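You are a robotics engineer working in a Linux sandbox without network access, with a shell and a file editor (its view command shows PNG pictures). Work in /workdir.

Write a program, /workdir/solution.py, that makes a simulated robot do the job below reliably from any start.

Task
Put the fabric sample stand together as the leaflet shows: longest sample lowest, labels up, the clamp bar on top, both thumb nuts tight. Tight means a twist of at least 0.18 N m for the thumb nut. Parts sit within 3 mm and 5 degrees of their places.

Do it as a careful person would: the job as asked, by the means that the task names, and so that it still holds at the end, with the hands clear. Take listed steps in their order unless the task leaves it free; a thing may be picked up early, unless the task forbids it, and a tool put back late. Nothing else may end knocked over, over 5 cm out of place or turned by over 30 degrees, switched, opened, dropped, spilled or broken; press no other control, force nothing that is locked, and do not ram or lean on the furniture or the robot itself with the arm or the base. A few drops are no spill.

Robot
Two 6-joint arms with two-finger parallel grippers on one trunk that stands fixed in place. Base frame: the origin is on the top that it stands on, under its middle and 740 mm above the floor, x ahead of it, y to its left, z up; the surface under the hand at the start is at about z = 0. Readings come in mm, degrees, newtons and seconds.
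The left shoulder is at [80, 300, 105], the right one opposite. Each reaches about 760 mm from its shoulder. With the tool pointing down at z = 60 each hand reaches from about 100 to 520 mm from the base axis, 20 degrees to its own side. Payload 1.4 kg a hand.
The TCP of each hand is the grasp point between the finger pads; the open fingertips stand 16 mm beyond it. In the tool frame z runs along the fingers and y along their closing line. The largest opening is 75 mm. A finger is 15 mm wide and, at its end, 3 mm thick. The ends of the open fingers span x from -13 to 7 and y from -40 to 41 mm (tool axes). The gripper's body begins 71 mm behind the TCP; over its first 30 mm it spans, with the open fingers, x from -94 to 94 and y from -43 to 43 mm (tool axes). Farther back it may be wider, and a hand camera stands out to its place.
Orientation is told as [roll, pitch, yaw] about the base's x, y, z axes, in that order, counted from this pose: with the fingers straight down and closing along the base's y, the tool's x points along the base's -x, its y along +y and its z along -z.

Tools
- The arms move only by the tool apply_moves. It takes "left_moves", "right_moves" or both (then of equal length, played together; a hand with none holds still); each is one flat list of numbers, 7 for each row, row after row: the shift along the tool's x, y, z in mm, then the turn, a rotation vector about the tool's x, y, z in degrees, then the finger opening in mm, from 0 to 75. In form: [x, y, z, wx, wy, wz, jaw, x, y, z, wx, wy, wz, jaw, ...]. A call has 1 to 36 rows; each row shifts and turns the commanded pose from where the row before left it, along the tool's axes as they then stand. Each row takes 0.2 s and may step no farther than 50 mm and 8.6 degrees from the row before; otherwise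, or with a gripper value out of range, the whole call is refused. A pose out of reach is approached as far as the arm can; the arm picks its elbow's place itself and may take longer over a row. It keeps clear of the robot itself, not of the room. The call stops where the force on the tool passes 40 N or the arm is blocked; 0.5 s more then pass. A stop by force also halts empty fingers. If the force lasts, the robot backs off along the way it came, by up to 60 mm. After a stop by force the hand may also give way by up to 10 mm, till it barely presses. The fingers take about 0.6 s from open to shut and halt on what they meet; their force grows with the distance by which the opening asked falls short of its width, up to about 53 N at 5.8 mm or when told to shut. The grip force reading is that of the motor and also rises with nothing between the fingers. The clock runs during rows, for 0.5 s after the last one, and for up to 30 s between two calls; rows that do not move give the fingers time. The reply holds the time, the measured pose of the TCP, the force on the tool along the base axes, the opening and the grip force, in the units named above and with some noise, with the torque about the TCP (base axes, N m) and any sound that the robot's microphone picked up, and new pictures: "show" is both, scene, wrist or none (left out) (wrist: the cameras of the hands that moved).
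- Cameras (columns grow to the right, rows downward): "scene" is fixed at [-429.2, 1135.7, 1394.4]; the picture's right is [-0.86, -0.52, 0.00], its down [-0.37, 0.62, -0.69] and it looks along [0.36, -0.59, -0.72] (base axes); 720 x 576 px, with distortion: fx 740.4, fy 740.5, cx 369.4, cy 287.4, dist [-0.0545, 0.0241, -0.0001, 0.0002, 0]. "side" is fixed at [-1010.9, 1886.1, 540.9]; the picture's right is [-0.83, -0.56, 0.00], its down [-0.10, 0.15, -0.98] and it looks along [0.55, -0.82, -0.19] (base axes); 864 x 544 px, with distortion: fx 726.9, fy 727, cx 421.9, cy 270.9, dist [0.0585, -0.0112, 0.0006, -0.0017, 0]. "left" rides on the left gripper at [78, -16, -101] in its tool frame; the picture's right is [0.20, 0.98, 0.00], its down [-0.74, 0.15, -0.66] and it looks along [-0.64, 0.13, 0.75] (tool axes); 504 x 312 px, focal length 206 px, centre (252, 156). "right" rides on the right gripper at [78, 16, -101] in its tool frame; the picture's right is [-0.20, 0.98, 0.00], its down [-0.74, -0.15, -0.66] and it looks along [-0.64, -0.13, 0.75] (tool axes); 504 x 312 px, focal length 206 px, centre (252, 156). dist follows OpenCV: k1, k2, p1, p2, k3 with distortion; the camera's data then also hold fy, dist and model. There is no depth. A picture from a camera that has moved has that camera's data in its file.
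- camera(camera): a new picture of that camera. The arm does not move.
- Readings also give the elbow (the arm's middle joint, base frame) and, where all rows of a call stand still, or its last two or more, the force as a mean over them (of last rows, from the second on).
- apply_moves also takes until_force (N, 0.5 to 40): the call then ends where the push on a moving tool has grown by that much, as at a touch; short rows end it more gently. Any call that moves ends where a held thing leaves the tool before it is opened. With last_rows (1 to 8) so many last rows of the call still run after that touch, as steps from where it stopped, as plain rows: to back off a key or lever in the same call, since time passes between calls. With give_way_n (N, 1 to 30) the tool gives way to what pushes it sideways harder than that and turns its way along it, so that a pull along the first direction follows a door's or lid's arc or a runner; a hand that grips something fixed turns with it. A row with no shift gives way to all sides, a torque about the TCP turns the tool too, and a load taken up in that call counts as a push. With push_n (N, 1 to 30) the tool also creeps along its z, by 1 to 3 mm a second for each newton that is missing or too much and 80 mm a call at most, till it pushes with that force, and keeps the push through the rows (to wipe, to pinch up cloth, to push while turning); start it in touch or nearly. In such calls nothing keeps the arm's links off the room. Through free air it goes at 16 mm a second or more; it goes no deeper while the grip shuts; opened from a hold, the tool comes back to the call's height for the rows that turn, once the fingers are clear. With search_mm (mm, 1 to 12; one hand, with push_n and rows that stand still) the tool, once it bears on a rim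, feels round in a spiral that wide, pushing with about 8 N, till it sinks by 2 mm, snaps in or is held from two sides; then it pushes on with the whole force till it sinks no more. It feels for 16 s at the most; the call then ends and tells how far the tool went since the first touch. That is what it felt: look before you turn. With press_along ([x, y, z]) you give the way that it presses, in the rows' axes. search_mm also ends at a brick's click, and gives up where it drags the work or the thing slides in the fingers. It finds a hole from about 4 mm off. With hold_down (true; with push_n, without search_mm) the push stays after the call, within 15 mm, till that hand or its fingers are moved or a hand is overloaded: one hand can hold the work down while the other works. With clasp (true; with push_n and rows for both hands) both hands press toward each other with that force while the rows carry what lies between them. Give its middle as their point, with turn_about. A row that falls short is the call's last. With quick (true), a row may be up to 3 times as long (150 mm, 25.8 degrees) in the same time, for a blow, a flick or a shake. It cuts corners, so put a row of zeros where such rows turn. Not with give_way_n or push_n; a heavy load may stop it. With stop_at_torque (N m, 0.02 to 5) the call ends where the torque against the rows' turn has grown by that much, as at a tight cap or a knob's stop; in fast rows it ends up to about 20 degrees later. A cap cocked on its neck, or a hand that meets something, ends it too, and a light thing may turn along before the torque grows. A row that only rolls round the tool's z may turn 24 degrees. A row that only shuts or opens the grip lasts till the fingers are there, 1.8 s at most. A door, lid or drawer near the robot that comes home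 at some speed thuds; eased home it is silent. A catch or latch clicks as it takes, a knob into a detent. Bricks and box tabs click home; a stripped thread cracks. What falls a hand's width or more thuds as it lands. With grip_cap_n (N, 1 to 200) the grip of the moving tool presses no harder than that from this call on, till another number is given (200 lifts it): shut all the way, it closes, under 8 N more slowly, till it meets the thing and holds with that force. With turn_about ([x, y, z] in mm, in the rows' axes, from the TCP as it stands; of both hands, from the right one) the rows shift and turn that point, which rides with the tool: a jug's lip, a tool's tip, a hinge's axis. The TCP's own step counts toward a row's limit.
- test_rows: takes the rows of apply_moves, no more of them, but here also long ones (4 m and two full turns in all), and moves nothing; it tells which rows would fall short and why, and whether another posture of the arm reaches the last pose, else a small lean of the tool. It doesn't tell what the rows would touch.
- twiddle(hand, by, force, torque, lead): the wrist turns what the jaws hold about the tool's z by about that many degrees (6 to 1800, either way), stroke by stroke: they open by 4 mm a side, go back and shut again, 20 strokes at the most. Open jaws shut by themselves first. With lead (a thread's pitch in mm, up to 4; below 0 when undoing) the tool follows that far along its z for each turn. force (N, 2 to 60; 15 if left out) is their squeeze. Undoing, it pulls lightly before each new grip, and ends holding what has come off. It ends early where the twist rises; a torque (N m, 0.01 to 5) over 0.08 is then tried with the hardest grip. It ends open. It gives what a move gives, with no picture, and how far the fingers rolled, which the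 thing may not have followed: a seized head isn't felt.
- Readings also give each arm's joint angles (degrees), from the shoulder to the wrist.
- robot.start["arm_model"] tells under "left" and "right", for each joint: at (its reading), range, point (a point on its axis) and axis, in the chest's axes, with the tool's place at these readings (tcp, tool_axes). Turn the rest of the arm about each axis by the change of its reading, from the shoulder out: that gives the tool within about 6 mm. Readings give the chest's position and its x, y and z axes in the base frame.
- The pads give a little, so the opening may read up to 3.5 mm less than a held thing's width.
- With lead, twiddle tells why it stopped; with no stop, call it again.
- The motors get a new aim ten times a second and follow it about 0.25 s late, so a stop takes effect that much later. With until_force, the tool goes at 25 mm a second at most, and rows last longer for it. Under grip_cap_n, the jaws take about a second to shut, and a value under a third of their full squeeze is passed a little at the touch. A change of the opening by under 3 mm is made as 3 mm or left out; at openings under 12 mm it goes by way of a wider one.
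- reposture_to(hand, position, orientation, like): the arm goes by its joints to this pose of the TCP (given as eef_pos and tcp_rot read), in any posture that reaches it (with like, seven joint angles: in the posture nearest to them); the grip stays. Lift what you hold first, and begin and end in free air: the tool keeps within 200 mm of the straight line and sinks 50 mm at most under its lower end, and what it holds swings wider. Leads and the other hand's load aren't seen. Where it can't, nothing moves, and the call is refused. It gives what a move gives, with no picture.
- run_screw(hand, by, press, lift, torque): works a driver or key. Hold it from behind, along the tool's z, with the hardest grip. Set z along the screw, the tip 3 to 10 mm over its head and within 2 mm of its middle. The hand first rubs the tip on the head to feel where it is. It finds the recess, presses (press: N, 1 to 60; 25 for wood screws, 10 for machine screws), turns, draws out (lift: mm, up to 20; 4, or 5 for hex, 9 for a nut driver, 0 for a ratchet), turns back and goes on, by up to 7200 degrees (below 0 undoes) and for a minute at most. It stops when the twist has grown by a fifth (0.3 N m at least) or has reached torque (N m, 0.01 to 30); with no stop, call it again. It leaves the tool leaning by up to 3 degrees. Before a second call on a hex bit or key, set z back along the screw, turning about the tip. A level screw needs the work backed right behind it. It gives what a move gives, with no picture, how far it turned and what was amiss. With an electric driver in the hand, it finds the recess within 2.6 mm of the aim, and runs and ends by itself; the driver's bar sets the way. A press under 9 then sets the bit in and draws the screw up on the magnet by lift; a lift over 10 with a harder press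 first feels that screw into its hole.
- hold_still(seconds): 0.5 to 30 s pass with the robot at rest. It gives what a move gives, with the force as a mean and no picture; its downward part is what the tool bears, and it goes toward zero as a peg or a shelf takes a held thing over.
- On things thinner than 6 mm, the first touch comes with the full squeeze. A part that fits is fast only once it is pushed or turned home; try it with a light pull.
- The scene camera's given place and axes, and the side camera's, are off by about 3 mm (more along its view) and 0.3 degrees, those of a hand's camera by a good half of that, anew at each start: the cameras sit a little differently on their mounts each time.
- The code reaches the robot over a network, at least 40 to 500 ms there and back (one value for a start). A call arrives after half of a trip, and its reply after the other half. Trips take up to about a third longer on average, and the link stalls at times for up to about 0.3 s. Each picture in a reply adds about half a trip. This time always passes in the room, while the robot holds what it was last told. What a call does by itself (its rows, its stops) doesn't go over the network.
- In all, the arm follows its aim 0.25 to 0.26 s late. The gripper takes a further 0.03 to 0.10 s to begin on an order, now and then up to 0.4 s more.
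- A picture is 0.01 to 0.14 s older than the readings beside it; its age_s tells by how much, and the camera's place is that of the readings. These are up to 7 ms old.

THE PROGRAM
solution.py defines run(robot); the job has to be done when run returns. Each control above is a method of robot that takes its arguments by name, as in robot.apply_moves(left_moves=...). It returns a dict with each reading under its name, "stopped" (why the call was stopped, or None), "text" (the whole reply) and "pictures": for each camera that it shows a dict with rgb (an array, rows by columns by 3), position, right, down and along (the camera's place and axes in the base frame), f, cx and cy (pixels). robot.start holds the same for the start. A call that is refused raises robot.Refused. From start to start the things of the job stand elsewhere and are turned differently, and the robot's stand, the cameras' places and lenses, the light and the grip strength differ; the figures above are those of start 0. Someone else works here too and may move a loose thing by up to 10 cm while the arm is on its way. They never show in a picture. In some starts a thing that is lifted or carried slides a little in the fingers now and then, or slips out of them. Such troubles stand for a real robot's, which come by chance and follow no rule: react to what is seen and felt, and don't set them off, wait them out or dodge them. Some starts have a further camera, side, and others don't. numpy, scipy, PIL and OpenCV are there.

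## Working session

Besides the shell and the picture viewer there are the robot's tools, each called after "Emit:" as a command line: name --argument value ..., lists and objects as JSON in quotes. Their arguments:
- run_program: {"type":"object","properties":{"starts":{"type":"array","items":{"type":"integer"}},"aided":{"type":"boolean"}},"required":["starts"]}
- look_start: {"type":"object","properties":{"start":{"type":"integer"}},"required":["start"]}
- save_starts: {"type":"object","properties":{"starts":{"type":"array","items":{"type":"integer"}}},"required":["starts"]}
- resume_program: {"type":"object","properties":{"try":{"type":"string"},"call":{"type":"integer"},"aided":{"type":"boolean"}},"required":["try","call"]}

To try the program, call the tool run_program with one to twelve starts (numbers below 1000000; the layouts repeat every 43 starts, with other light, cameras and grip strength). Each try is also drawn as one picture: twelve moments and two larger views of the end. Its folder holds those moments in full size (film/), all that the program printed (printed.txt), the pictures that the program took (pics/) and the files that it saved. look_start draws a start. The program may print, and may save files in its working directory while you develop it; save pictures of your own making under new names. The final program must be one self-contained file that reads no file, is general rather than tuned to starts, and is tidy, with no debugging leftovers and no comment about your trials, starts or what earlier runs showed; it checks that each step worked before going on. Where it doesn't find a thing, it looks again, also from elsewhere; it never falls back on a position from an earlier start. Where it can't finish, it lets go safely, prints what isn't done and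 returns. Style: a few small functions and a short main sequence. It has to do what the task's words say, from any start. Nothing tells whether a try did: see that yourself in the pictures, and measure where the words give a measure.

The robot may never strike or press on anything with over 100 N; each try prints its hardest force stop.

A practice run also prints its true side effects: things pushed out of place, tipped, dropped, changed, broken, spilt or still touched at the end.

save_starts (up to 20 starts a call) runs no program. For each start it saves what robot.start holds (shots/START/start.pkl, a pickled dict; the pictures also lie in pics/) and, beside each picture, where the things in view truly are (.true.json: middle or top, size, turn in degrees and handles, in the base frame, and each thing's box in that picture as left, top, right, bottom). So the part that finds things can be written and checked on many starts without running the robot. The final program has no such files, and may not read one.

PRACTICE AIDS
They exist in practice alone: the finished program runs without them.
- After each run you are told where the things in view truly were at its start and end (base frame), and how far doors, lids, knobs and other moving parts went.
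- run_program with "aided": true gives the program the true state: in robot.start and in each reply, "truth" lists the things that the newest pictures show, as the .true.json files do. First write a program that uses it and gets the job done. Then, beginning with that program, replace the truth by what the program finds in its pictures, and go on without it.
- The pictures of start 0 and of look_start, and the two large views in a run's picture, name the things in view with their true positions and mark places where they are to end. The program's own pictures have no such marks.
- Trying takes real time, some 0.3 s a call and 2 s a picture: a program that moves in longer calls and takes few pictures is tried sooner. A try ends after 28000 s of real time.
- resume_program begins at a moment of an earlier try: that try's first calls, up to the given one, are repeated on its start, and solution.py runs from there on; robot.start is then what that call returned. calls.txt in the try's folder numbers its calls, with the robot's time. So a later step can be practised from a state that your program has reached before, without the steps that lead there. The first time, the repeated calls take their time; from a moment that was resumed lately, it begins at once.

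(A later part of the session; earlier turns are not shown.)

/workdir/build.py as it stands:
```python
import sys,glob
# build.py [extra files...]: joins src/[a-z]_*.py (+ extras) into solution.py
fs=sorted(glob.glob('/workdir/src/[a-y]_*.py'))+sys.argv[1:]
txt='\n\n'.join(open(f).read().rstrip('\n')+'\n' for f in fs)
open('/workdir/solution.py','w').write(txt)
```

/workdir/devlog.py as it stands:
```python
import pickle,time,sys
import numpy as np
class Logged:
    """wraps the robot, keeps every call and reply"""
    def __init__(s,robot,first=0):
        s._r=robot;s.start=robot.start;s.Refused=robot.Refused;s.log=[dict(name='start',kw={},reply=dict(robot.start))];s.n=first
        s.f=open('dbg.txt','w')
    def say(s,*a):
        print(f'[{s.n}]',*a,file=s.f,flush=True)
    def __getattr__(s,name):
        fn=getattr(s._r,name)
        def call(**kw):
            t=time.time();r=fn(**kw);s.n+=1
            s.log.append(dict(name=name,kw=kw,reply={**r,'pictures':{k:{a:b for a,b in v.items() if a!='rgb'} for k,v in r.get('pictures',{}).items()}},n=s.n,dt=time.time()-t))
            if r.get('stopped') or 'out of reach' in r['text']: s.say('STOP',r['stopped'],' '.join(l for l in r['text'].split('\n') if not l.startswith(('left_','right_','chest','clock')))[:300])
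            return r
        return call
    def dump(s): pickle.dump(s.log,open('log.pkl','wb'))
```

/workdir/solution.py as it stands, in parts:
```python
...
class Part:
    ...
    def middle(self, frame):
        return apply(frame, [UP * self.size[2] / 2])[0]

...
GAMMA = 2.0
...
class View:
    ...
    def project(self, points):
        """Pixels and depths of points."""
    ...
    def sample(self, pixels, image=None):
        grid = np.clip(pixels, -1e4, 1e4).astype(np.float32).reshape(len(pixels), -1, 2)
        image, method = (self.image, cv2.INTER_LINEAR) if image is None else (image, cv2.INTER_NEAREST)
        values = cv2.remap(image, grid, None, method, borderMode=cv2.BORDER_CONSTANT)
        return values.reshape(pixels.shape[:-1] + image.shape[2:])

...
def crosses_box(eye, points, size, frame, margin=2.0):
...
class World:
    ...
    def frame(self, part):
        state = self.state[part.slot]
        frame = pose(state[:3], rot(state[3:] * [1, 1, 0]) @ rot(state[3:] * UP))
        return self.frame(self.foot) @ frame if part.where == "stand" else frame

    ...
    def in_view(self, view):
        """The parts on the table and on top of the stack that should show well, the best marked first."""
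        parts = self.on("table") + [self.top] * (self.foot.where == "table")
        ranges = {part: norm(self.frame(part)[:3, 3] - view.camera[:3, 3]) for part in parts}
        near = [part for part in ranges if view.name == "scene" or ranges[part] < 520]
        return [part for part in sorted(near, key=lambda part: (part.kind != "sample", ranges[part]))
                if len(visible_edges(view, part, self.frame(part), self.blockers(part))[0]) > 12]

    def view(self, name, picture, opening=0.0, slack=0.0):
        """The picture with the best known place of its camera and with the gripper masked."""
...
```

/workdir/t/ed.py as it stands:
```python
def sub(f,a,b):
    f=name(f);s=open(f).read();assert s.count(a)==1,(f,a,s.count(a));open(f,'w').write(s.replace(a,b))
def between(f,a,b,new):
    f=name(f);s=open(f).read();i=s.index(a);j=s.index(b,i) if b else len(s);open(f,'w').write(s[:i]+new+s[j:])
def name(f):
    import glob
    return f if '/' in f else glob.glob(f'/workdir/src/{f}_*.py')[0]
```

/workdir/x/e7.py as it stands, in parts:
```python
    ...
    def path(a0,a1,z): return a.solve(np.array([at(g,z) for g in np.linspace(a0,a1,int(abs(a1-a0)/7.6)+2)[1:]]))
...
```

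```bash
cd /workdir; python3 build.py; awk 'length>120{print FILENAME":"FNR": "length": "$0}' src/*.py; python3 -c "import pyflakes" 2>&1; python3 - <<'E'
import ast,re
s=open('/workdir/solution.py').read();t=ast.parse(s)
names=set()
for n in ast.walk(t):
    if isinstance(n,(ast.FunctionDef,ast.ClassDef)): names.add(n.name)
for n in t.body:
    if isinstance(n,ast.Assign):
        for x in ast.walk(n.targets[0]):
            if isinstance(x,ast.Name): names.add(x.id)
print([n for n in names if len(re.findall(r'\b'+n+r'\b',s))<2])
print(sorted(((n.end_lineno-n.lineno+1,n.name) for n in ast.walk(t) if isinstance(n,ast.FunctionDef)),reverse=True)[:12], len(s.split('\n')))
E
```

```text
src/c_view.py:35: 123:             flat = flat * (1 + square * (k1 + square * (k2 + square * k3)) + 2 * (flat @ [[p2], [p1]])) + square * [p2, p1]
src/c_view.py:157: 126:         down, right = np.gradient(cv2.GaussianBlur(view.sample(view.project(points)[0])**(1 / GAMMA), (0, 0), 1), axis=(0, 1))
src/g_find.py:110: 123:         twin = any(crosses_box(eye, [2 * part.middle(frame) - eye], *other) for other in blockers if other[0] == part.size)
src/g_find.py:145: 121:     pixels_per_mm = {part: view.picture["f"] / view.project(world.frame(part)[:3, 3])[1] for part in world.in_view(view)}
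Traceback (most recent call last):
  File "<string>", line 1, in <module>
    import pyflakes
ModuleNotFoundError: No module named 'pyflakes'
['run']
[(31, 'match_edges'), (23, 'tighten'), (23, 'agreement'), (22, 'candidates'), (21, 'survey'), (19, 'turnings'), (19, 'observe'), (19, 'match_holes'), (19, 'attitude'), (18, 'take'), (18, 'plan_for'), (18, 'line_up')] 1875
```

```bash
cd /workdir; export OMP_NUM_THREADS=1 OPENBLAS_NUM_THREADS=1; python3 - <<'E'
import sys;sys.path.insert(0,'t')
from ed import *
sub('c','''            flat = flat * (1 + square * (k1 + square * (k2 + square * k3)) + 2 * (flat @ [[p2], [p1]])) + square * [p2, p1]
''','''            radial = 1 + square * (k1 + square * (k2 + square * k3))
            flat = flat * (radial + 2 * (flat @ [[p2], [p1]])) + square * [p2, p1]
''')
sub('c','''        down, right = np.gradient(cv2.GaussianBlur(view.sample(view.project(points)[0])**(1 / GAMMA), (0, 0), 1), axis=(0, 1))
''','''        patch = cv2.GaussianBlur(view.sample(view.project(points)[0])**(1 / GAMMA), (0, 0), 1)
        down, right = np.gradient(patch, axis=(0, 1))
''')
sub('g','''        twin = any(crosses_box(eye, [2 * part.middle(frame) - eye], *other) for other in blockers if other[0] == part.size)
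''','''        behind = [2 * part.middle(frame) - eye]
        twin = any(size == part.size and crosses_box(eye, behind, size, other) for size, other in blockers)
''')
sub('g','''    pixels_per_mm = {part: view.picture["f"] / view.project(world.frame(part)[:3, 3])[1] for part in world.in_view(view)}
    sure = [part for part, scale in pixels_per_mm.items()
''','''    scales = {part: view.picture["f"] / view.project(world.frame(part)[:3, 3])[1] for part in world.in_view(view)}
    sure = [part for part, scale in scales.items()
''')
E
python3 build.py; python3 -m py_compile solution.py; cp -r src src_bak_1710
```

```text
(no output)
```

Emit:
run_program --starts '[473,475,476,477,479,480,481,482,483,484,485,486]'

```text
start 473: the program ran to its end; ended at 1198 s after 649 calls; force stops 0; side effects: none; picture: runs/036_start473/film.png
truly, at the start (base frame, mm): fabric sample middle [326.0, -241.0, 4.0], turned -90.0 degrees; fabric sample middle [351.0, 142.0, 4.0], turned -87.0 degrees; fabric sample middle [382.0, 447.0, 4.0], turned 46.0 degrees; fabric sample middle [361.0, -112.0, 4.0], turned -113.0 degrees; fabric sample middle [425.0, 258.0, 4.0], turned -91.0 degrees; fabric sample middle [448.0, -393.0, 4.0], turned -140.0 degrees; fabric sample middle [239.0, -382.0, 4.0], turned 53.0 degrees; clamp bar middle [121.0, -56.0, 5.0], turned 132.0 degrees; thumb nut middle [84.0, 121.0, 9.0], turned -24.0 degrees; thumb nut middle [500.0, -70.0, 9.0], turned -24.0 degrees; sample stand foot middle [365.0, 20.0, 49.0], turned -90.0 degrees; sample stand leaflet middle [662.0, 22.0, 133.0], turned -90.0 degrees
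truly, at the end (base frame, mm): fabric sample middle [359.0, 19.0, 24.0], turned -89.0 degrees; fabric sample middle [371.0, 19.0, 32.0], turned -89.0 degrees; fabric sample middle [380.0, 19.0, 40.0], turned -89.0 degrees; fabric sample middle [391.0, 20.0, 48.0], turned -89.0 degrees; fabric sample middle [403.0, 19.0, 56.0], turned -89.0 degrees; fabric sample middle [413.0, 20.0, 64.0], turned -89.0 degrees; fabric sample middle [422.0, 20.0, 72.0], turned -89.0 degrees; clamp bar middle [433.0, 20.0, 81.0], turned -89.0 degrees; thumb nut middle [405.0, 20.0, 94.0], turned -140.0 degrees; thumb nut middle [463.0, 20.0, 94.0], turned -53.0 degrees; model armchair middle [255.0, 820.0, 26.0], turned -90.0 degrees
the right arm was stopped
The stand is put together and both thumb nuts are tight.

start 475: the program ran to its end; ended at 1276 s after 700 calls; force stops 0; side effects: none; picture: runs/036_start475/film.png
truly, at the start (base frame, mm): fabric sample middle [395.0, -393.0, 4.0], turned 170.0 degrees; fabric sample middle [278.0, 117.0, 4.0], turned -94.0 degrees; fabric sample middle [262.0, 373.0, 4.0], turned 62.0 degrees; fabric sample middle [386.0, -183.0, 4.0], turned 92.0 degrees; fabric sample middle [437.0, 216.0, 4.0], turned -86.0 degrees; fabric sample middle [521.0, -422.0, 4.0], turned 17.0 degrees; fabric sample middle [219.0, -351.0, 4.0], turned -12.0 degrees; clamp bar middle [212.0, -185.0, 5.0], turned -21.0 degrees; thumb nut middle [421.0, 308.0, 9.0], turned -23.0 degrees; thumb nut middle [536.0, 94.0, 9.0], turned 48.0 degrees; sample stand foot middle [365.0, -30.0, 49.0], turned -90.0 degrees; sample stand leaflet middle [678.0, -54.0, 133.0], turned -91.0 degrees
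truly, at the end (base frame, mm): fabric sample middle [362.0, -30.0, 24.0], turned -89.0 degrees; fabric sample middle [373.0, -29.0, 32.0], turned -89.0 degrees; fabric sample middle [383.0, -29.0, 40.0], turned -89.0 degrees; fabric sample middle [395.0, -29.0, 48.0], turned -89.0 degrees; fabric sample middle [405.0, -29.0, 56.0], turned -89.0 degrees; fabric sample middle [416.0, -29.0, 64.0], turned -89.0 degrees; fabric sample middle [425.0, -29.0, 72.0], turned -89.0 degrees; clamp bar middle [438.0, -29.0, 81.0], turned 90.0 degrees; thumb nut middle [466.0, -29.0, 94.0], turned -134.0 degrees; thumb nut middle [408.0, -29.0, 94.0], turned -39.0 degrees; model armchair middle [255.0, 770.0, 26.0], turned -90.0 degrees; model tree middle [340.0, 770.0, 32.0], turned -90.0 degrees; model trunk middle [475.0, 770.0, 16.0], turned -90.0 degrees; model side table middle [340.0, 855.0, 23.0], turned -90.0 degrees; model coffee table middle [255.0, 905.0, 20.0], turned -90.0 degrees
The stand is put together and both thumb nuts are tight.

start 476: the program ran to its end; ended at 1483 s after 741 calls; force stops 0; side effects: none; picture: runs/036_start476/film.png
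truly, at the start (base frame, mm): fabric sample middle [422.0, -200.0, 4.0], turned -98.0 degrees; fabric sample middle [189.0, 145.0, 4.0], turned -93.0 degrees; fabric sample middle [245.0, 302.0, 4.0], turned -140.0 degrees; fabric sample middle [342.0, -105.0, 4.0], turned -88.0 degrees; fabric sample middle [417.0, 147.0, 4.0], turned -100.0 degrees; fabric sample middle [427.0, -401.0, 4.0], turned 22.0 degrees; fabric sample middle [263.0, -410.0, 4.0], turned -86.0 degrees; clamp bar middle [172.0, -148.0, 5.0], turned -172.0 degrees; thumb nut middle [152.0, 38.0, 9.0], turned -137.0 degrees; thumb nut middle [504.0, -120.0, 9.0], turned 152.0 degrees; sample stand foot middle [365.0, 20.0, 49.0], turned -90.0 degrees; sample stand leaflet middle [674.0, 47.0, 133.0], turned -87.0 degrees
truly, at the end (base frame, mm): fabric sample middle [363.0, 22.0, 24.0], turned -90.0 degrees; fabric sample middle [374.0, 21.0, 32.0], turned -90.0 degrees; fabric sample middle [384.0, 21.0, 40.0], turned -89.0 degrees; fabric sample middle [395.0, 21.0, 48.0], turned -90.0 degrees; fabric sample middle [405.0, 22.0, 56.0], turned -90.0 degrees; fabric sample middle [417.0, 22.0, 64.0], turned -90.0 degrees; fabric sample middle [427.0, 22.0, 72.0], turned -89.0 degrees; clamp bar middle [438.0, 21.0, 81.0], turned -88.0 degrees; thumb nut middle [467.0, 21.0, 94.0], turned -95.0 degrees; thumb nut middle [409.0, 21.0, 94.0], turned -169.0 degrees; model armchair middle [255.0, 820.0, 26.0], turned -90.0 degrees; model tree middle [340.0, 820.0, 32.0], turned -90.0 degrees
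the right arm was stopped
the right arm was stopped
The stand is put together and both thumb nuts are tight.

start 477: the program ran to its end; ended at 1760 s after 844 calls; force stops 0; side effects: none; picture: runs/036_start477/film.png
truly, at the start (base frame, mm): fabric sample middle [292.0, -218.0, 4.0], turned -89.0 degrees; fabric sample middle [136.0, 149.0, 4.0], turned 79.0 degrees; fabric sample middle [258.0, 335.0, 4.0], turned -90.0 degrees; fabric sample middle [388.0, -83.0, 4.0], turned -97.0 degrees; fabric sample middle [329.0, 253.0, 4.0], turned -95.0 degrees; fabric sample middle [325.0, -292.0, 4.0], turned -95.0 degrees; fabric sample middle [331.0, -396.0, 4.0], turned 93.0 degrees; clamp bar middle [95.0, -54.0, 5.0], turned -1.0 degrees; thumb nut middle [330.0, 145.0, 9.0], turned -65.0 degrees; thumb nut middle [384.0, 406.0, 9.0], turned 31.0 degrees; sample stand foot middle [315.0, 20.0, 49.0], turned -90.0 degrees; sample stand leaflet middle [605.0, 20.0, 133.0], turned -91.0 degrees
truly, at the end (base frame, mm): fabric sample middle [341.0, -38.0, 24.0], turned -108.0 degrees; fabric sample middle [352.0, -42.0, 32.0], turned -108.0 degrees; fabric sample middle [361.0, -45.0, 40.0], turned -108.0 degrees; fabric sample middle [372.0, -49.0, 48.0], turned -108.0 degrees; fabric sample middle [382.0, -52.0, 56.0], turned -108.0 degrees; fabric sample middle [392.0, -55.0, 64.0], turned -109.0 degrees; fabric sample middle [402.0, -58.0, 72.0], turned -108.0 degrees; clamp bar middle [413.0, -62.0, 81.0], turned -108.0 degrees; thumb nut middle [385.0, -53.0, 94.0], turned -145.0 degrees; thumb nut middle [439.0, -71.0, 94.0], turned -113.0 degrees; model armchair middle [205.0, 820.0, 26.0], turned -90.0 degrees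; model tree middle [290.0, 820.0, 32.0], turned -90.0 degrees; model trunk middle [425.0, 820.0, 16.0], turned -90.0 degrees; sample stand foot middle [345.0, -39.0, 49.0], turned -109.0 degrees
the foot isn't where it was
the teal sample isn't where it was
the teal sample isn't where it was
the teal sample isn't where it was
the teal sample isn't where it was
the teal sample isn't where it was
the teal sample isn't where it was
the fingers didn't get down beside the teal sample
the fingers didn't get down beside the teal sample
the fingers didn't close on the teal sample as they should
the teal sample isn't where it was
the red sample has been moved
The stand is put together and both thumb nuts are tight.

start 479: the program ran to its end; ended at 1091 s after 617 calls; force stops 0; side effects: none; picture: runs/036_start479/film.png
truly, at the start (base frame, mm): fabric sample middle [361.0, -299.0, 4.0], turned -89.0 degrees; fabric sample middle [383.0, 54.0, 4.0], turned -88.0 degrees; fabric sample middle [513.0, 312.0, 4.0], turned 63.0 degrees; fabric sample middle [393.0, -211.0, 4.0], turned -80.0 degrees; fabric sample middle [351.0, 159.0, 4.0], turned -64.0 degrees; fabric sample middle [274.0, -522.0, 4.0], turned -38.0 degrees; fabric sample middle [268.0, -390.0, 4.0], turned -72.0 degrees; clamp bar middle [198.0, -199.0, 5.0], turned -133.0 degrees; thumb nut middle [185.0, 24.0, 9.0], turned 148.0 degrees; thumb nut middle [190.0, -95.0, 9.0], turned 14.0 degrees; sample stand foot middle [365.0, -80.0, 49.0], turned -90.0 degrees; sample stand leaflet middle [656.0, 4.0, 133.0], turned -87.0 degrees; model tree middle [340.0, 720.0, 32.0], turned -90.0 degrees; model trunk middle [475.0, 720.0, 16.0], turned -90.0 degrees
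truly, at the end (base frame, mm): fabric sample middle [360.0, -79.0, 24.0], turned -89.0 degrees; fabric sample middle [371.0, -79.0, 32.0], turned -89.0 degrees; fabric sample middle [381.0, -79.0, 40.0], turned -89.0 degrees; fabric sample middle [392.0, -80.0, 48.0], turned -89.0 degrees; fabric sample middle [402.0, -79.0, 56.0], turned -89.0 degrees; fabric sample middle [413.0, -79.0, 64.0], turned -89.0 degrees; fabric sample middle [424.0, -79.0, 72.0], turned -88.0 degrees; clamp bar middle [435.0, -79.0, 81.0], turned -88.0 degrees; thumb nut middle [464.0, -78.0, 94.0], turned 58.0 degrees; thumb nut middle [406.0, -79.0, 94.0], turned -50.0 degrees; model armchair middle [255.0, 720.0, 26.0], turned -90.0 degrees; model tree middle [340.0, 720.0, 32.0], turned -90.0 degrees; model side table middle [340.0, 805.0, 23.0], turned -90.0 degrees; model trunk middle [475.0, 720.0, 16.0], turned -90.0 degrees; sample stand foot middle [364.0, -79.0, 49.0], turned -90.0 degrees
The stand is put together and both thumb nuts are tight.

start 480: the program ran to its end; ended at 1287 s after 692 calls; force stops 0; side effects: none; picture: runs/036_start480/film.png
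truly, at the start (base frame, mm): fabric sample middle [190.0, -147.0, 4.0], turned -89.0 degrees; fabric sample middle [273.0, 266.0, 4.0], turned 90.0 degrees; fabric sample middle [257.0, 465.0, 4.0], turned -47.0 degrees; fabric sample middle [418.0, -52.0, 4.0], turned -87.0 degrees; fabric sample middle [513.0, 455.0, 4.0], turned -70.0 degrees; fabric sample middle [485.0, -213.0, 4.0], turned 118.0 degrees; fabric sample middle [256.0, -310.0, 4.0], turned 140.0 degrees; clamp bar middle [214.0, -16.0, 5.0], turned 57.0 degrees; thumb nut middle [372.0, 31.0, 9.0], turned 133.0 degrees; sample stand foot middle [365.0, 120.0, 49.0], turned -90.0 degrees; sample stand leaflet middle [670.0, 106.0, 133.0], turned -95.0 degrees
truly, at the end (base frame, mm): fabric sample middle [363.0, 122.0, 24.0], turned -89.0 degrees; fabric sample middle [373.0, 122.0, 32.0], turned -90.0 degrees; fabric sample middle [384.0, 121.0, 40.0], turned -89.0 degrees; fabric sample middle [395.0, 121.0, 48.0], turned -89.0 degrees; fabric sample middle [405.0, 121.0, 56.0], turned -89.0 degrees; fabric sample middle [415.0, 122.0, 64.0], turned -89.0 degrees; fabric sample middle [426.0, 121.0, 72.0], turned -89.0 degrees; clamp bar middle [438.0, 122.0, 81.0], turned 91.0 degrees; thumb nut middle [408.0, 122.0, 94.0], turned -149.0 degrees; thumb nut middle [466.0, 122.0, 94.0], turned 115.0 degrees; sample stand foot middle [366.0, 121.0, 49.0], turned -89.0 degrees
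The stand is put together and both thumb nuts are tight.

start 481: the program ran to its end; ended at 1379 s after 733 calls; force stops 0; side effects: none; picture: runs/036_start481/film.png
truly, at the start (base frame, mm): fabric sample middle [399.0, -424.0, 4.0], turned 116.0 degrees; fabric sample middle [344.0, 152.0, 4.0], turned 78.0 degrees; fabric sample middle [204.0, 367.0, 4.0], turned 16.0 degrees; fabric sample middle [418.0, -86.0, 4.0], turned -88.0 degrees; fabric sample middle [430.0, 248.0, 4.0], turned -85.0 degrees; fabric sample middle [465.0, -267.0, 4.0], turned 53.0 degrees; fabric sample middle [227.0, -398.0, 4.0], turned -172.0 degrees; clamp bar middle [275.0, -204.0, 5.0], turned 38.0 degrees; thumb nut middle [173.0, 100.0, 9.0], turned -120.0 degrees; thumb nut middle [495.0, 178.0, 9.0], turned -96.0 degrees; sample stand foot middle [365.0, 20.0, 49.0], turned -90.0 degrees; sample stand leaflet middle [667.0, 52.0, 133.0], turned -86.0 degrees
truly, at the end (base frame, mm): fabric sample middle [361.0, 20.0, 24.0], turned -90.0 degrees; fabric sample middle [372.0, 20.0, 32.0], turned -90.0 degrees; fabric sample middle [381.0, 20.0, 40.0], turned -90.0 degrees; fabric sample middle [392.0, 20.0, 48.0], turned -90.0 degrees; fabric sample middle [403.0, 20.0, 56.0], turned -90.0 degrees; fabric sample middle [414.0, 20.0, 64.0], turned -89.0 degrees; fabric sample middle [423.0, 20.0, 72.0], turned -89.0 degrees; clamp bar middle [434.0, 20.0, 81.0], turned 91.0 degrees; thumb nut middle [464.0, 20.0, 94.0], turned 158.0 degrees; thumb nut middle [406.0, 20.0, 94.0], turned 167.0 degrees; model armchair middle [255.0, 820.0, 26.0], turned -90.0 degrees; model tree middle [340.0, 820.0, 32.0], turned -90.0 degrees
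the navy sample isn't where it was
The stand is put together and both thumb nuts are tight.

start 482: the program ran to its end; ended at 1412 s after 706 calls; force stops 0; side effects: none; picture: runs/036_start482/film.png
truly, at the start (base frame, mm): fabric sample middle [270.0, -248.0, 4.0], turned -98.0 degrees; fabric sample middle [291.0, 151.0, 4.0], turned 80.0 degrees; fabric sample middle [267.0, 453.0, 4.0], turned -9.0 degrees; fabric sample middle [381.0, -132.0, 4.0], turned -71.0 degrees; fabric sample middle [335.0, 244.0, 4.0], turned 86.0 degrees; fabric sample middle [500.0, -402.0, 4.0], turned -35.0 degrees; fabric sample middle [214.0, -405.0, 4.0], turned 159.0 degrees; clamp bar middle [137.0, -117.0, 5.0], turned -32.0 degrees; thumb nut middle [169.0, -5.0, 9.0], turned 58.0 degrees; thumb nut middle [590.0, 229.0, 9.0], turned -121.0 degrees; sample stand foot middle [365.0, 20.0, 49.0], turned -90.0 degrees; sample stand leaflet middle [669.0, -51.0, 133.0], turned -95.0 degrees
truly, at the end (base frame, mm): fabric sample middle [363.0, 21.0, 24.0], turned -90.0 degrees; fabric sample middle [373.0, 21.0, 32.0], turned -90.0 degrees; fabric sample middle [384.0, 20.0, 40.0], turned -89.0 degrees; fabric sample middle [394.0, 21.0, 48.0], turned -89.0 degrees; fabric sample middle [404.0, 21.0, 56.0], turned -90.0 degrees; fabric sample middle [415.0, 21.0, 64.0], turned -90.0 degrees; fabric sample middle [427.0, 21.0, 72.0], turned -90.0 degrees; clamp bar middle [438.0, 20.0, 81.0], turned 90.0 degrees; thumb nut middle [466.0, 21.0, 94.0], turned 77.0 degrees; thumb nut middle [408.0, 21.0, 94.0], turned 162.0 degrees; model armchair middle [255.0, 820.0, 26.0], turned -90.0 degrees; model tree middle [340.0, 820.0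, 32.0], turned -90.0 degrees
The stand is put together and both thumb nuts are tight.

start 483: the program ran to its end; ended at 1394 s after 682 calls; force stops 0; side effects: none; picture: runs/036_start483/film.png
truly, at the start (base frame, mm): fabric sample middle [340.0, -314.0, 4.0], turned -88.0 degrees; fabric sample middle [269.0, 79.0, 4.0], turned 90.0 degrees; fabric sample middle [322.0, 241.0, 4.0], turned -90.0 degrees; fabric sample middle [451.0, -210.0, 4.0], turned -101.0 degrees; fabric sample middle [421.0, 150.0, 4.0], turned -91.0 degrees; fabric sample middle [464.0, -417.0, 4.0], turned -105.0 degrees; fabric sample middle [171.0, -424.0, 4.0], turned 39.0 degrees; clamp bar middle [229.0, -207.0, 5.0], turned 145.0 degrees; thumb nut middle [300.0, 177.0, 9.0], turned 134.0 degrees; thumb nut middle [295.0, 307.0, 9.0], turned -93.0 degrees; sample stand foot middle [365.0, -80.0, 49.0], turned -90.0 degrees; sample stand leaflet middle [682.0, -27.0, 133.0], turned -90.0 degrees; model trunk middle [475.0, 720.0, 16.0], turned -90.0 degrees
truly, at the end (base frame, mm): fabric sample middle [361.0, -80.0, 24.0], turned -90.0 degrees; fabric sample middle [371.0, -81.0, 32.0], turned -89.0 degrees; fabric sample middle [383.0, -79.0, 40.0], turned -89.0 degrees; fabric sample middle [392.0, -79.0, 48.0], turned -90.0 degrees; fabric sample middle [404.0, -80.0, 56.0], turned -89.0 degrees; fabric sample middle [413.0, -79.0, 64.0], turned -89.0 degrees; fabric sample middle [424.0, -79.0, 72.0], turned -89.0 degrees; clamp bar middle [435.0, -79.0, 81.0], turned 91.0 degrees; thumb nut middle [406.0, -79.0, 94.0], turned 59.0 degrees; thumb nut middle [464.0, -79.0, 94.0], turned 109.0 degrees; model trunk middle [475.0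, 720.0, 16.0], turned -90.0 degrees; sample stand foot middle [364.0, -79.0, 49.0], turned -90.0 degrees
the right arm was stopped
The stand is put together and both thumb nuts are tight.

start 484: the program ran to its end; ended at 1342 s after 636 calls; force stops 0; side effects: none; picture: runs/036_start484/film.png
truly, at the start (base frame, mm): fabric sample middle [303.0, -118.0, 4.0], turned -90.0 degrees; fabric sample middle [294.0, 278.0, 4.0], turned -85.0 degrees; fabric sample middle [220.0, 520.0, 4.0], turned -48.0 degrees; fabric sample middle [408.0, -2.0, 4.0], turned -68.0 degrees; fabric sample middle [355.0, 366.0, 4.0], turned -89.0 degrees; fabric sample middle [542.0, -204.0, 4.0], turned -87.0 degrees; fabric sample middle [267.0, -269.0, 4.0], turned -6.0 degrees; clamp bar middle [205.0, -4.0, 5.0], turned 74.0 degrees; thumb nut middle [67.0, 137.0, 9.0], turned -107.0 degrees; thumb nut middle [494.0, 138.0, 9.0], turned 18.0 degrees; sample stand foot middle [315.0, 120.0, 49.0], turned -90.0 degrees; sample stand leaflet middle [631.0, 129.0, 133.0], turned -89.0 degrees
truly, at the end (base frame, mm): fabric sample middle [312.0, 121.0, 24.0], turned -89.0 degrees; fabric sample middle [323.0, 121.0, 32.0], turned -90.0 degrees; fabric sample middle [334.0, 122.0, 40.0], turned -90.0 degrees; fabric sample middle [344.0, 122.0, 48.0], turned -90.0 degrees; fabric sample middle [354.0, 122.0, 56.0], turned -90.0 degrees; fabric sample middle [365.0, 122.0, 64.0], turned -89.0 degrees; fabric sample middle [376.0, 121.0, 72.0], turned -89.0 degrees; clamp bar middle [387.0, 122.0, 81.0], turned 91.0 degrees; thumb nut middle [358.0, 122.0, 94.0], turned 120.0 degrees; thumb nut middle [416.0, 122.0, 94.0], turned -54.0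 degrees; sample stand foot middle [316.0, 121.0, 49.0], turned -90.0 degrees
The stand is put together and both thumb nuts are tight.

start 485: the program ran to its end; ended at 1169 s after 665 calls; force stops 0; side effects: none; picture: runs/036_start485/film.png
truly, at the start (base frame, mm): fabric sample middle [362.0, -117.0, 4.0], turned -85.0 degrees; fabric sample middle [419.0, 265.0, 4.0], turned -89.0 degrees; fabric sample middle [249.0, 468.0, 4.0], turned -111.0 degrees; fabric sample middle [434.0, -22.0, 4.0], turned -92.0 degrees; fabric sample middle [468.0, 442.0, 4.0], turned 103.0 degrees; fabric sample middle [620.0, -164.0, 4.0], turned -127.0 degrees; fabric sample middle [232.0, -251.0, 4.0], turned 51.0 degrees; clamp bar middle [284.0, -15.0, 5.0], turned 180.0 degrees; thumb nut middle [318.0, 344.0, 9.0], turned 101.0 degrees; thumb nut middle [400.0, 210.0, 9.0], turned 178.0 degrees; sample stand foot middle [365.0, 120.0, 49.0], turned -90.0 degrees; sample stand leaflet middle [670.0, 128.0, 133.0], turned -90.0 degrees
truly, at the end (base frame, mm): fabric sample middle [364.0, 122.0, 24.0], turned -90.0 degrees; fabric sample middle [375.0, 121.0, 32.0], turned -90.0 degrees; fabric sample middle [385.0, 122.0, 40.0], turned -89.0 degrees; fabric sample middle [394.0, 122.0, 48.0], turned -90.0 degrees; fabric sample middle [406.0, 122.0, 56.0], turned -89.0 degrees; fabric sample middle [416.0, 122.0, 64.0], turned -90.0 degrees; fabric sample middle [427.0, 121.0, 72.0], turned -89.0 degrees; clamp bar middle [438.0, 121.0, 80.0], turned -89.0 degrees; thumb nut middle [467.0, 122.0, 94.0], turned -32.0 degrees; thumb nut middle [409.0, 122.0, 94.0], turned 69.0 degrees; sample stand foot middle [367.0, 121.0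, 49.0], turned -90.0 degrees
The stand is put together and both thumb nuts are tight.

start 486: the program ran to its end; ended at 1241 s after 649 calls; force stops 0; side effects: none; picture: runs/036_start486/film.png
truly, at the start (base frame, mm): fabric sample middle [271.0, -442.0, 4.0], turned -92.0 degrees; fabric sample middle [373.0, -5.0, 4.0], turned -106.0 degrees; fabric sample middle [303.0, 120.0, 4.0], turned -95.0 degrees; fabric sample middle [442.0, -369.0, 4.0], turned -90.0 degrees; fabric sample middle [377.0, 275.0, 4.0], turned 96.0 degrees; fabric sample middle [547.0, -517.0, 4.0], turned 20.0 degrees; fabric sample middle [210.0, -585.0, 4.0], turned 33.0 degrees; clamp bar middle [246.0, -360.0, 5.0], turned -82.0 degrees; thumb nut middle [95.0, -2.0, 9.0], turned 121.0 degrees; thumb nut middle [366.0, -96.0, 9.0], turned -96.0 degrees; sample stand foot middle [365.0, -180.0, 49.0], turned -90.0 degrees; sample stand leaflet middle [663.0, -186.0, 133.0], turned -87.0 degrees; model trunk middle [475.0, 620.0, 16.0], turned -90.0 degrees
truly, at the end (base frame, mm): fabric sample middle [360.0, -179.0, 24.0], turned -89.0 degrees; fabric sample middle [372.0, -179.0, 32.0], turned -89.0 degrees; fabric sample middle [382.0, -179.0, 40.0], turned -89.0 degrees; fabric sample middle [392.0, -179.0, 48.0], turned -89.0 degrees; fabric sample middle [403.0, -179.0, 56.0], turned -89.0 degrees; fabric sample middle [413.0, -178.0, 64.0], turned -89.0 degrees; fabric sample middle [424.0, -178.0, 72.0], turned -89.0 degrees; clamp bar middle [435.0, -178.0, 81.0], turned -89.0 degrees; thumb nut middle [406.0, -178.0, 94.0], turned -103.0 degrees; thumb nut middle [464.0, -178.0, 94.0], turned 166.0 degrees; sample stand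 foot middle [364.0, -179.0, 49.0], turned -90.0 degrees
The stand is put together and both thumb nuts are tight.
```

```bash
cd /workdir; ls; ls runs | tail -20; diff -rq src src_bak_1710; wc -l solution.py src/*
```

```text
__pycache__
build.py
ck
dev.py
devlog.py
kin.py
lib.py
pics
runs
shots
solution.py
src
src_bak_1005
src_bak_1130
src_bak_1300
src_bak_1445
src_bak_1600
src_bak_1710
start0
t
v
vis.py
x
035_start409
035_start413
035_start415
035_start421
035_start424
035_start425
035_start427
035_start467
036_start473
036_start475
036_start476
036_start477
036_start479
036_start480
036_start481
036_start482
036_start483
036_start484
036_start485
036_start486
  1877 solution.py
   141 src/a_geom.py
    80 src/b_parts.py
   223 src/c_view.py
   211 src/d_map.py
   395 src/e_plan.py
   165 src/f_arm.py
   216 src/g_find.py
   276 src/h_skills.py
   154 src/i_job.py
  3738 total
```

```bash
cd /workdir; ls runs/036_start477 runs/036_start477/film; cat runs/036_start477/printed.txt; ls runs/036_start477/pics | wc -l; wc -l runs/036_start477/calls.txt
```

```text
runs/036_start477:
calls.txt
film
film.png
pics
printed.txt
solution.py

runs/036_start477/film:
00_0s.png
01_39s.png
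02_124s.png
03_187s.png
04_271s.png
05_401s.png
06_602s.png
07_753s.png
08_938s.png
09_1158s.png
10_1585s.png
11_1760s.png
the foot isn't where it was
the teal sample isn't where it was
the teal sample isn't where it was
the teal sample isn't where it was
the teal sample isn't where it was
the teal sample isn't where it was
the teal sample isn't where it was
the fingers didn't get down beside the teal sample
the fingers didn't get down beside the teal sample
the fingers didn't close on the teal sample as they should
the teal sample isn't where it was
the red sample has been moved
The stand is put together and both thumb nuts are tight.
238
844 runs/036_start477/calls.txt
```

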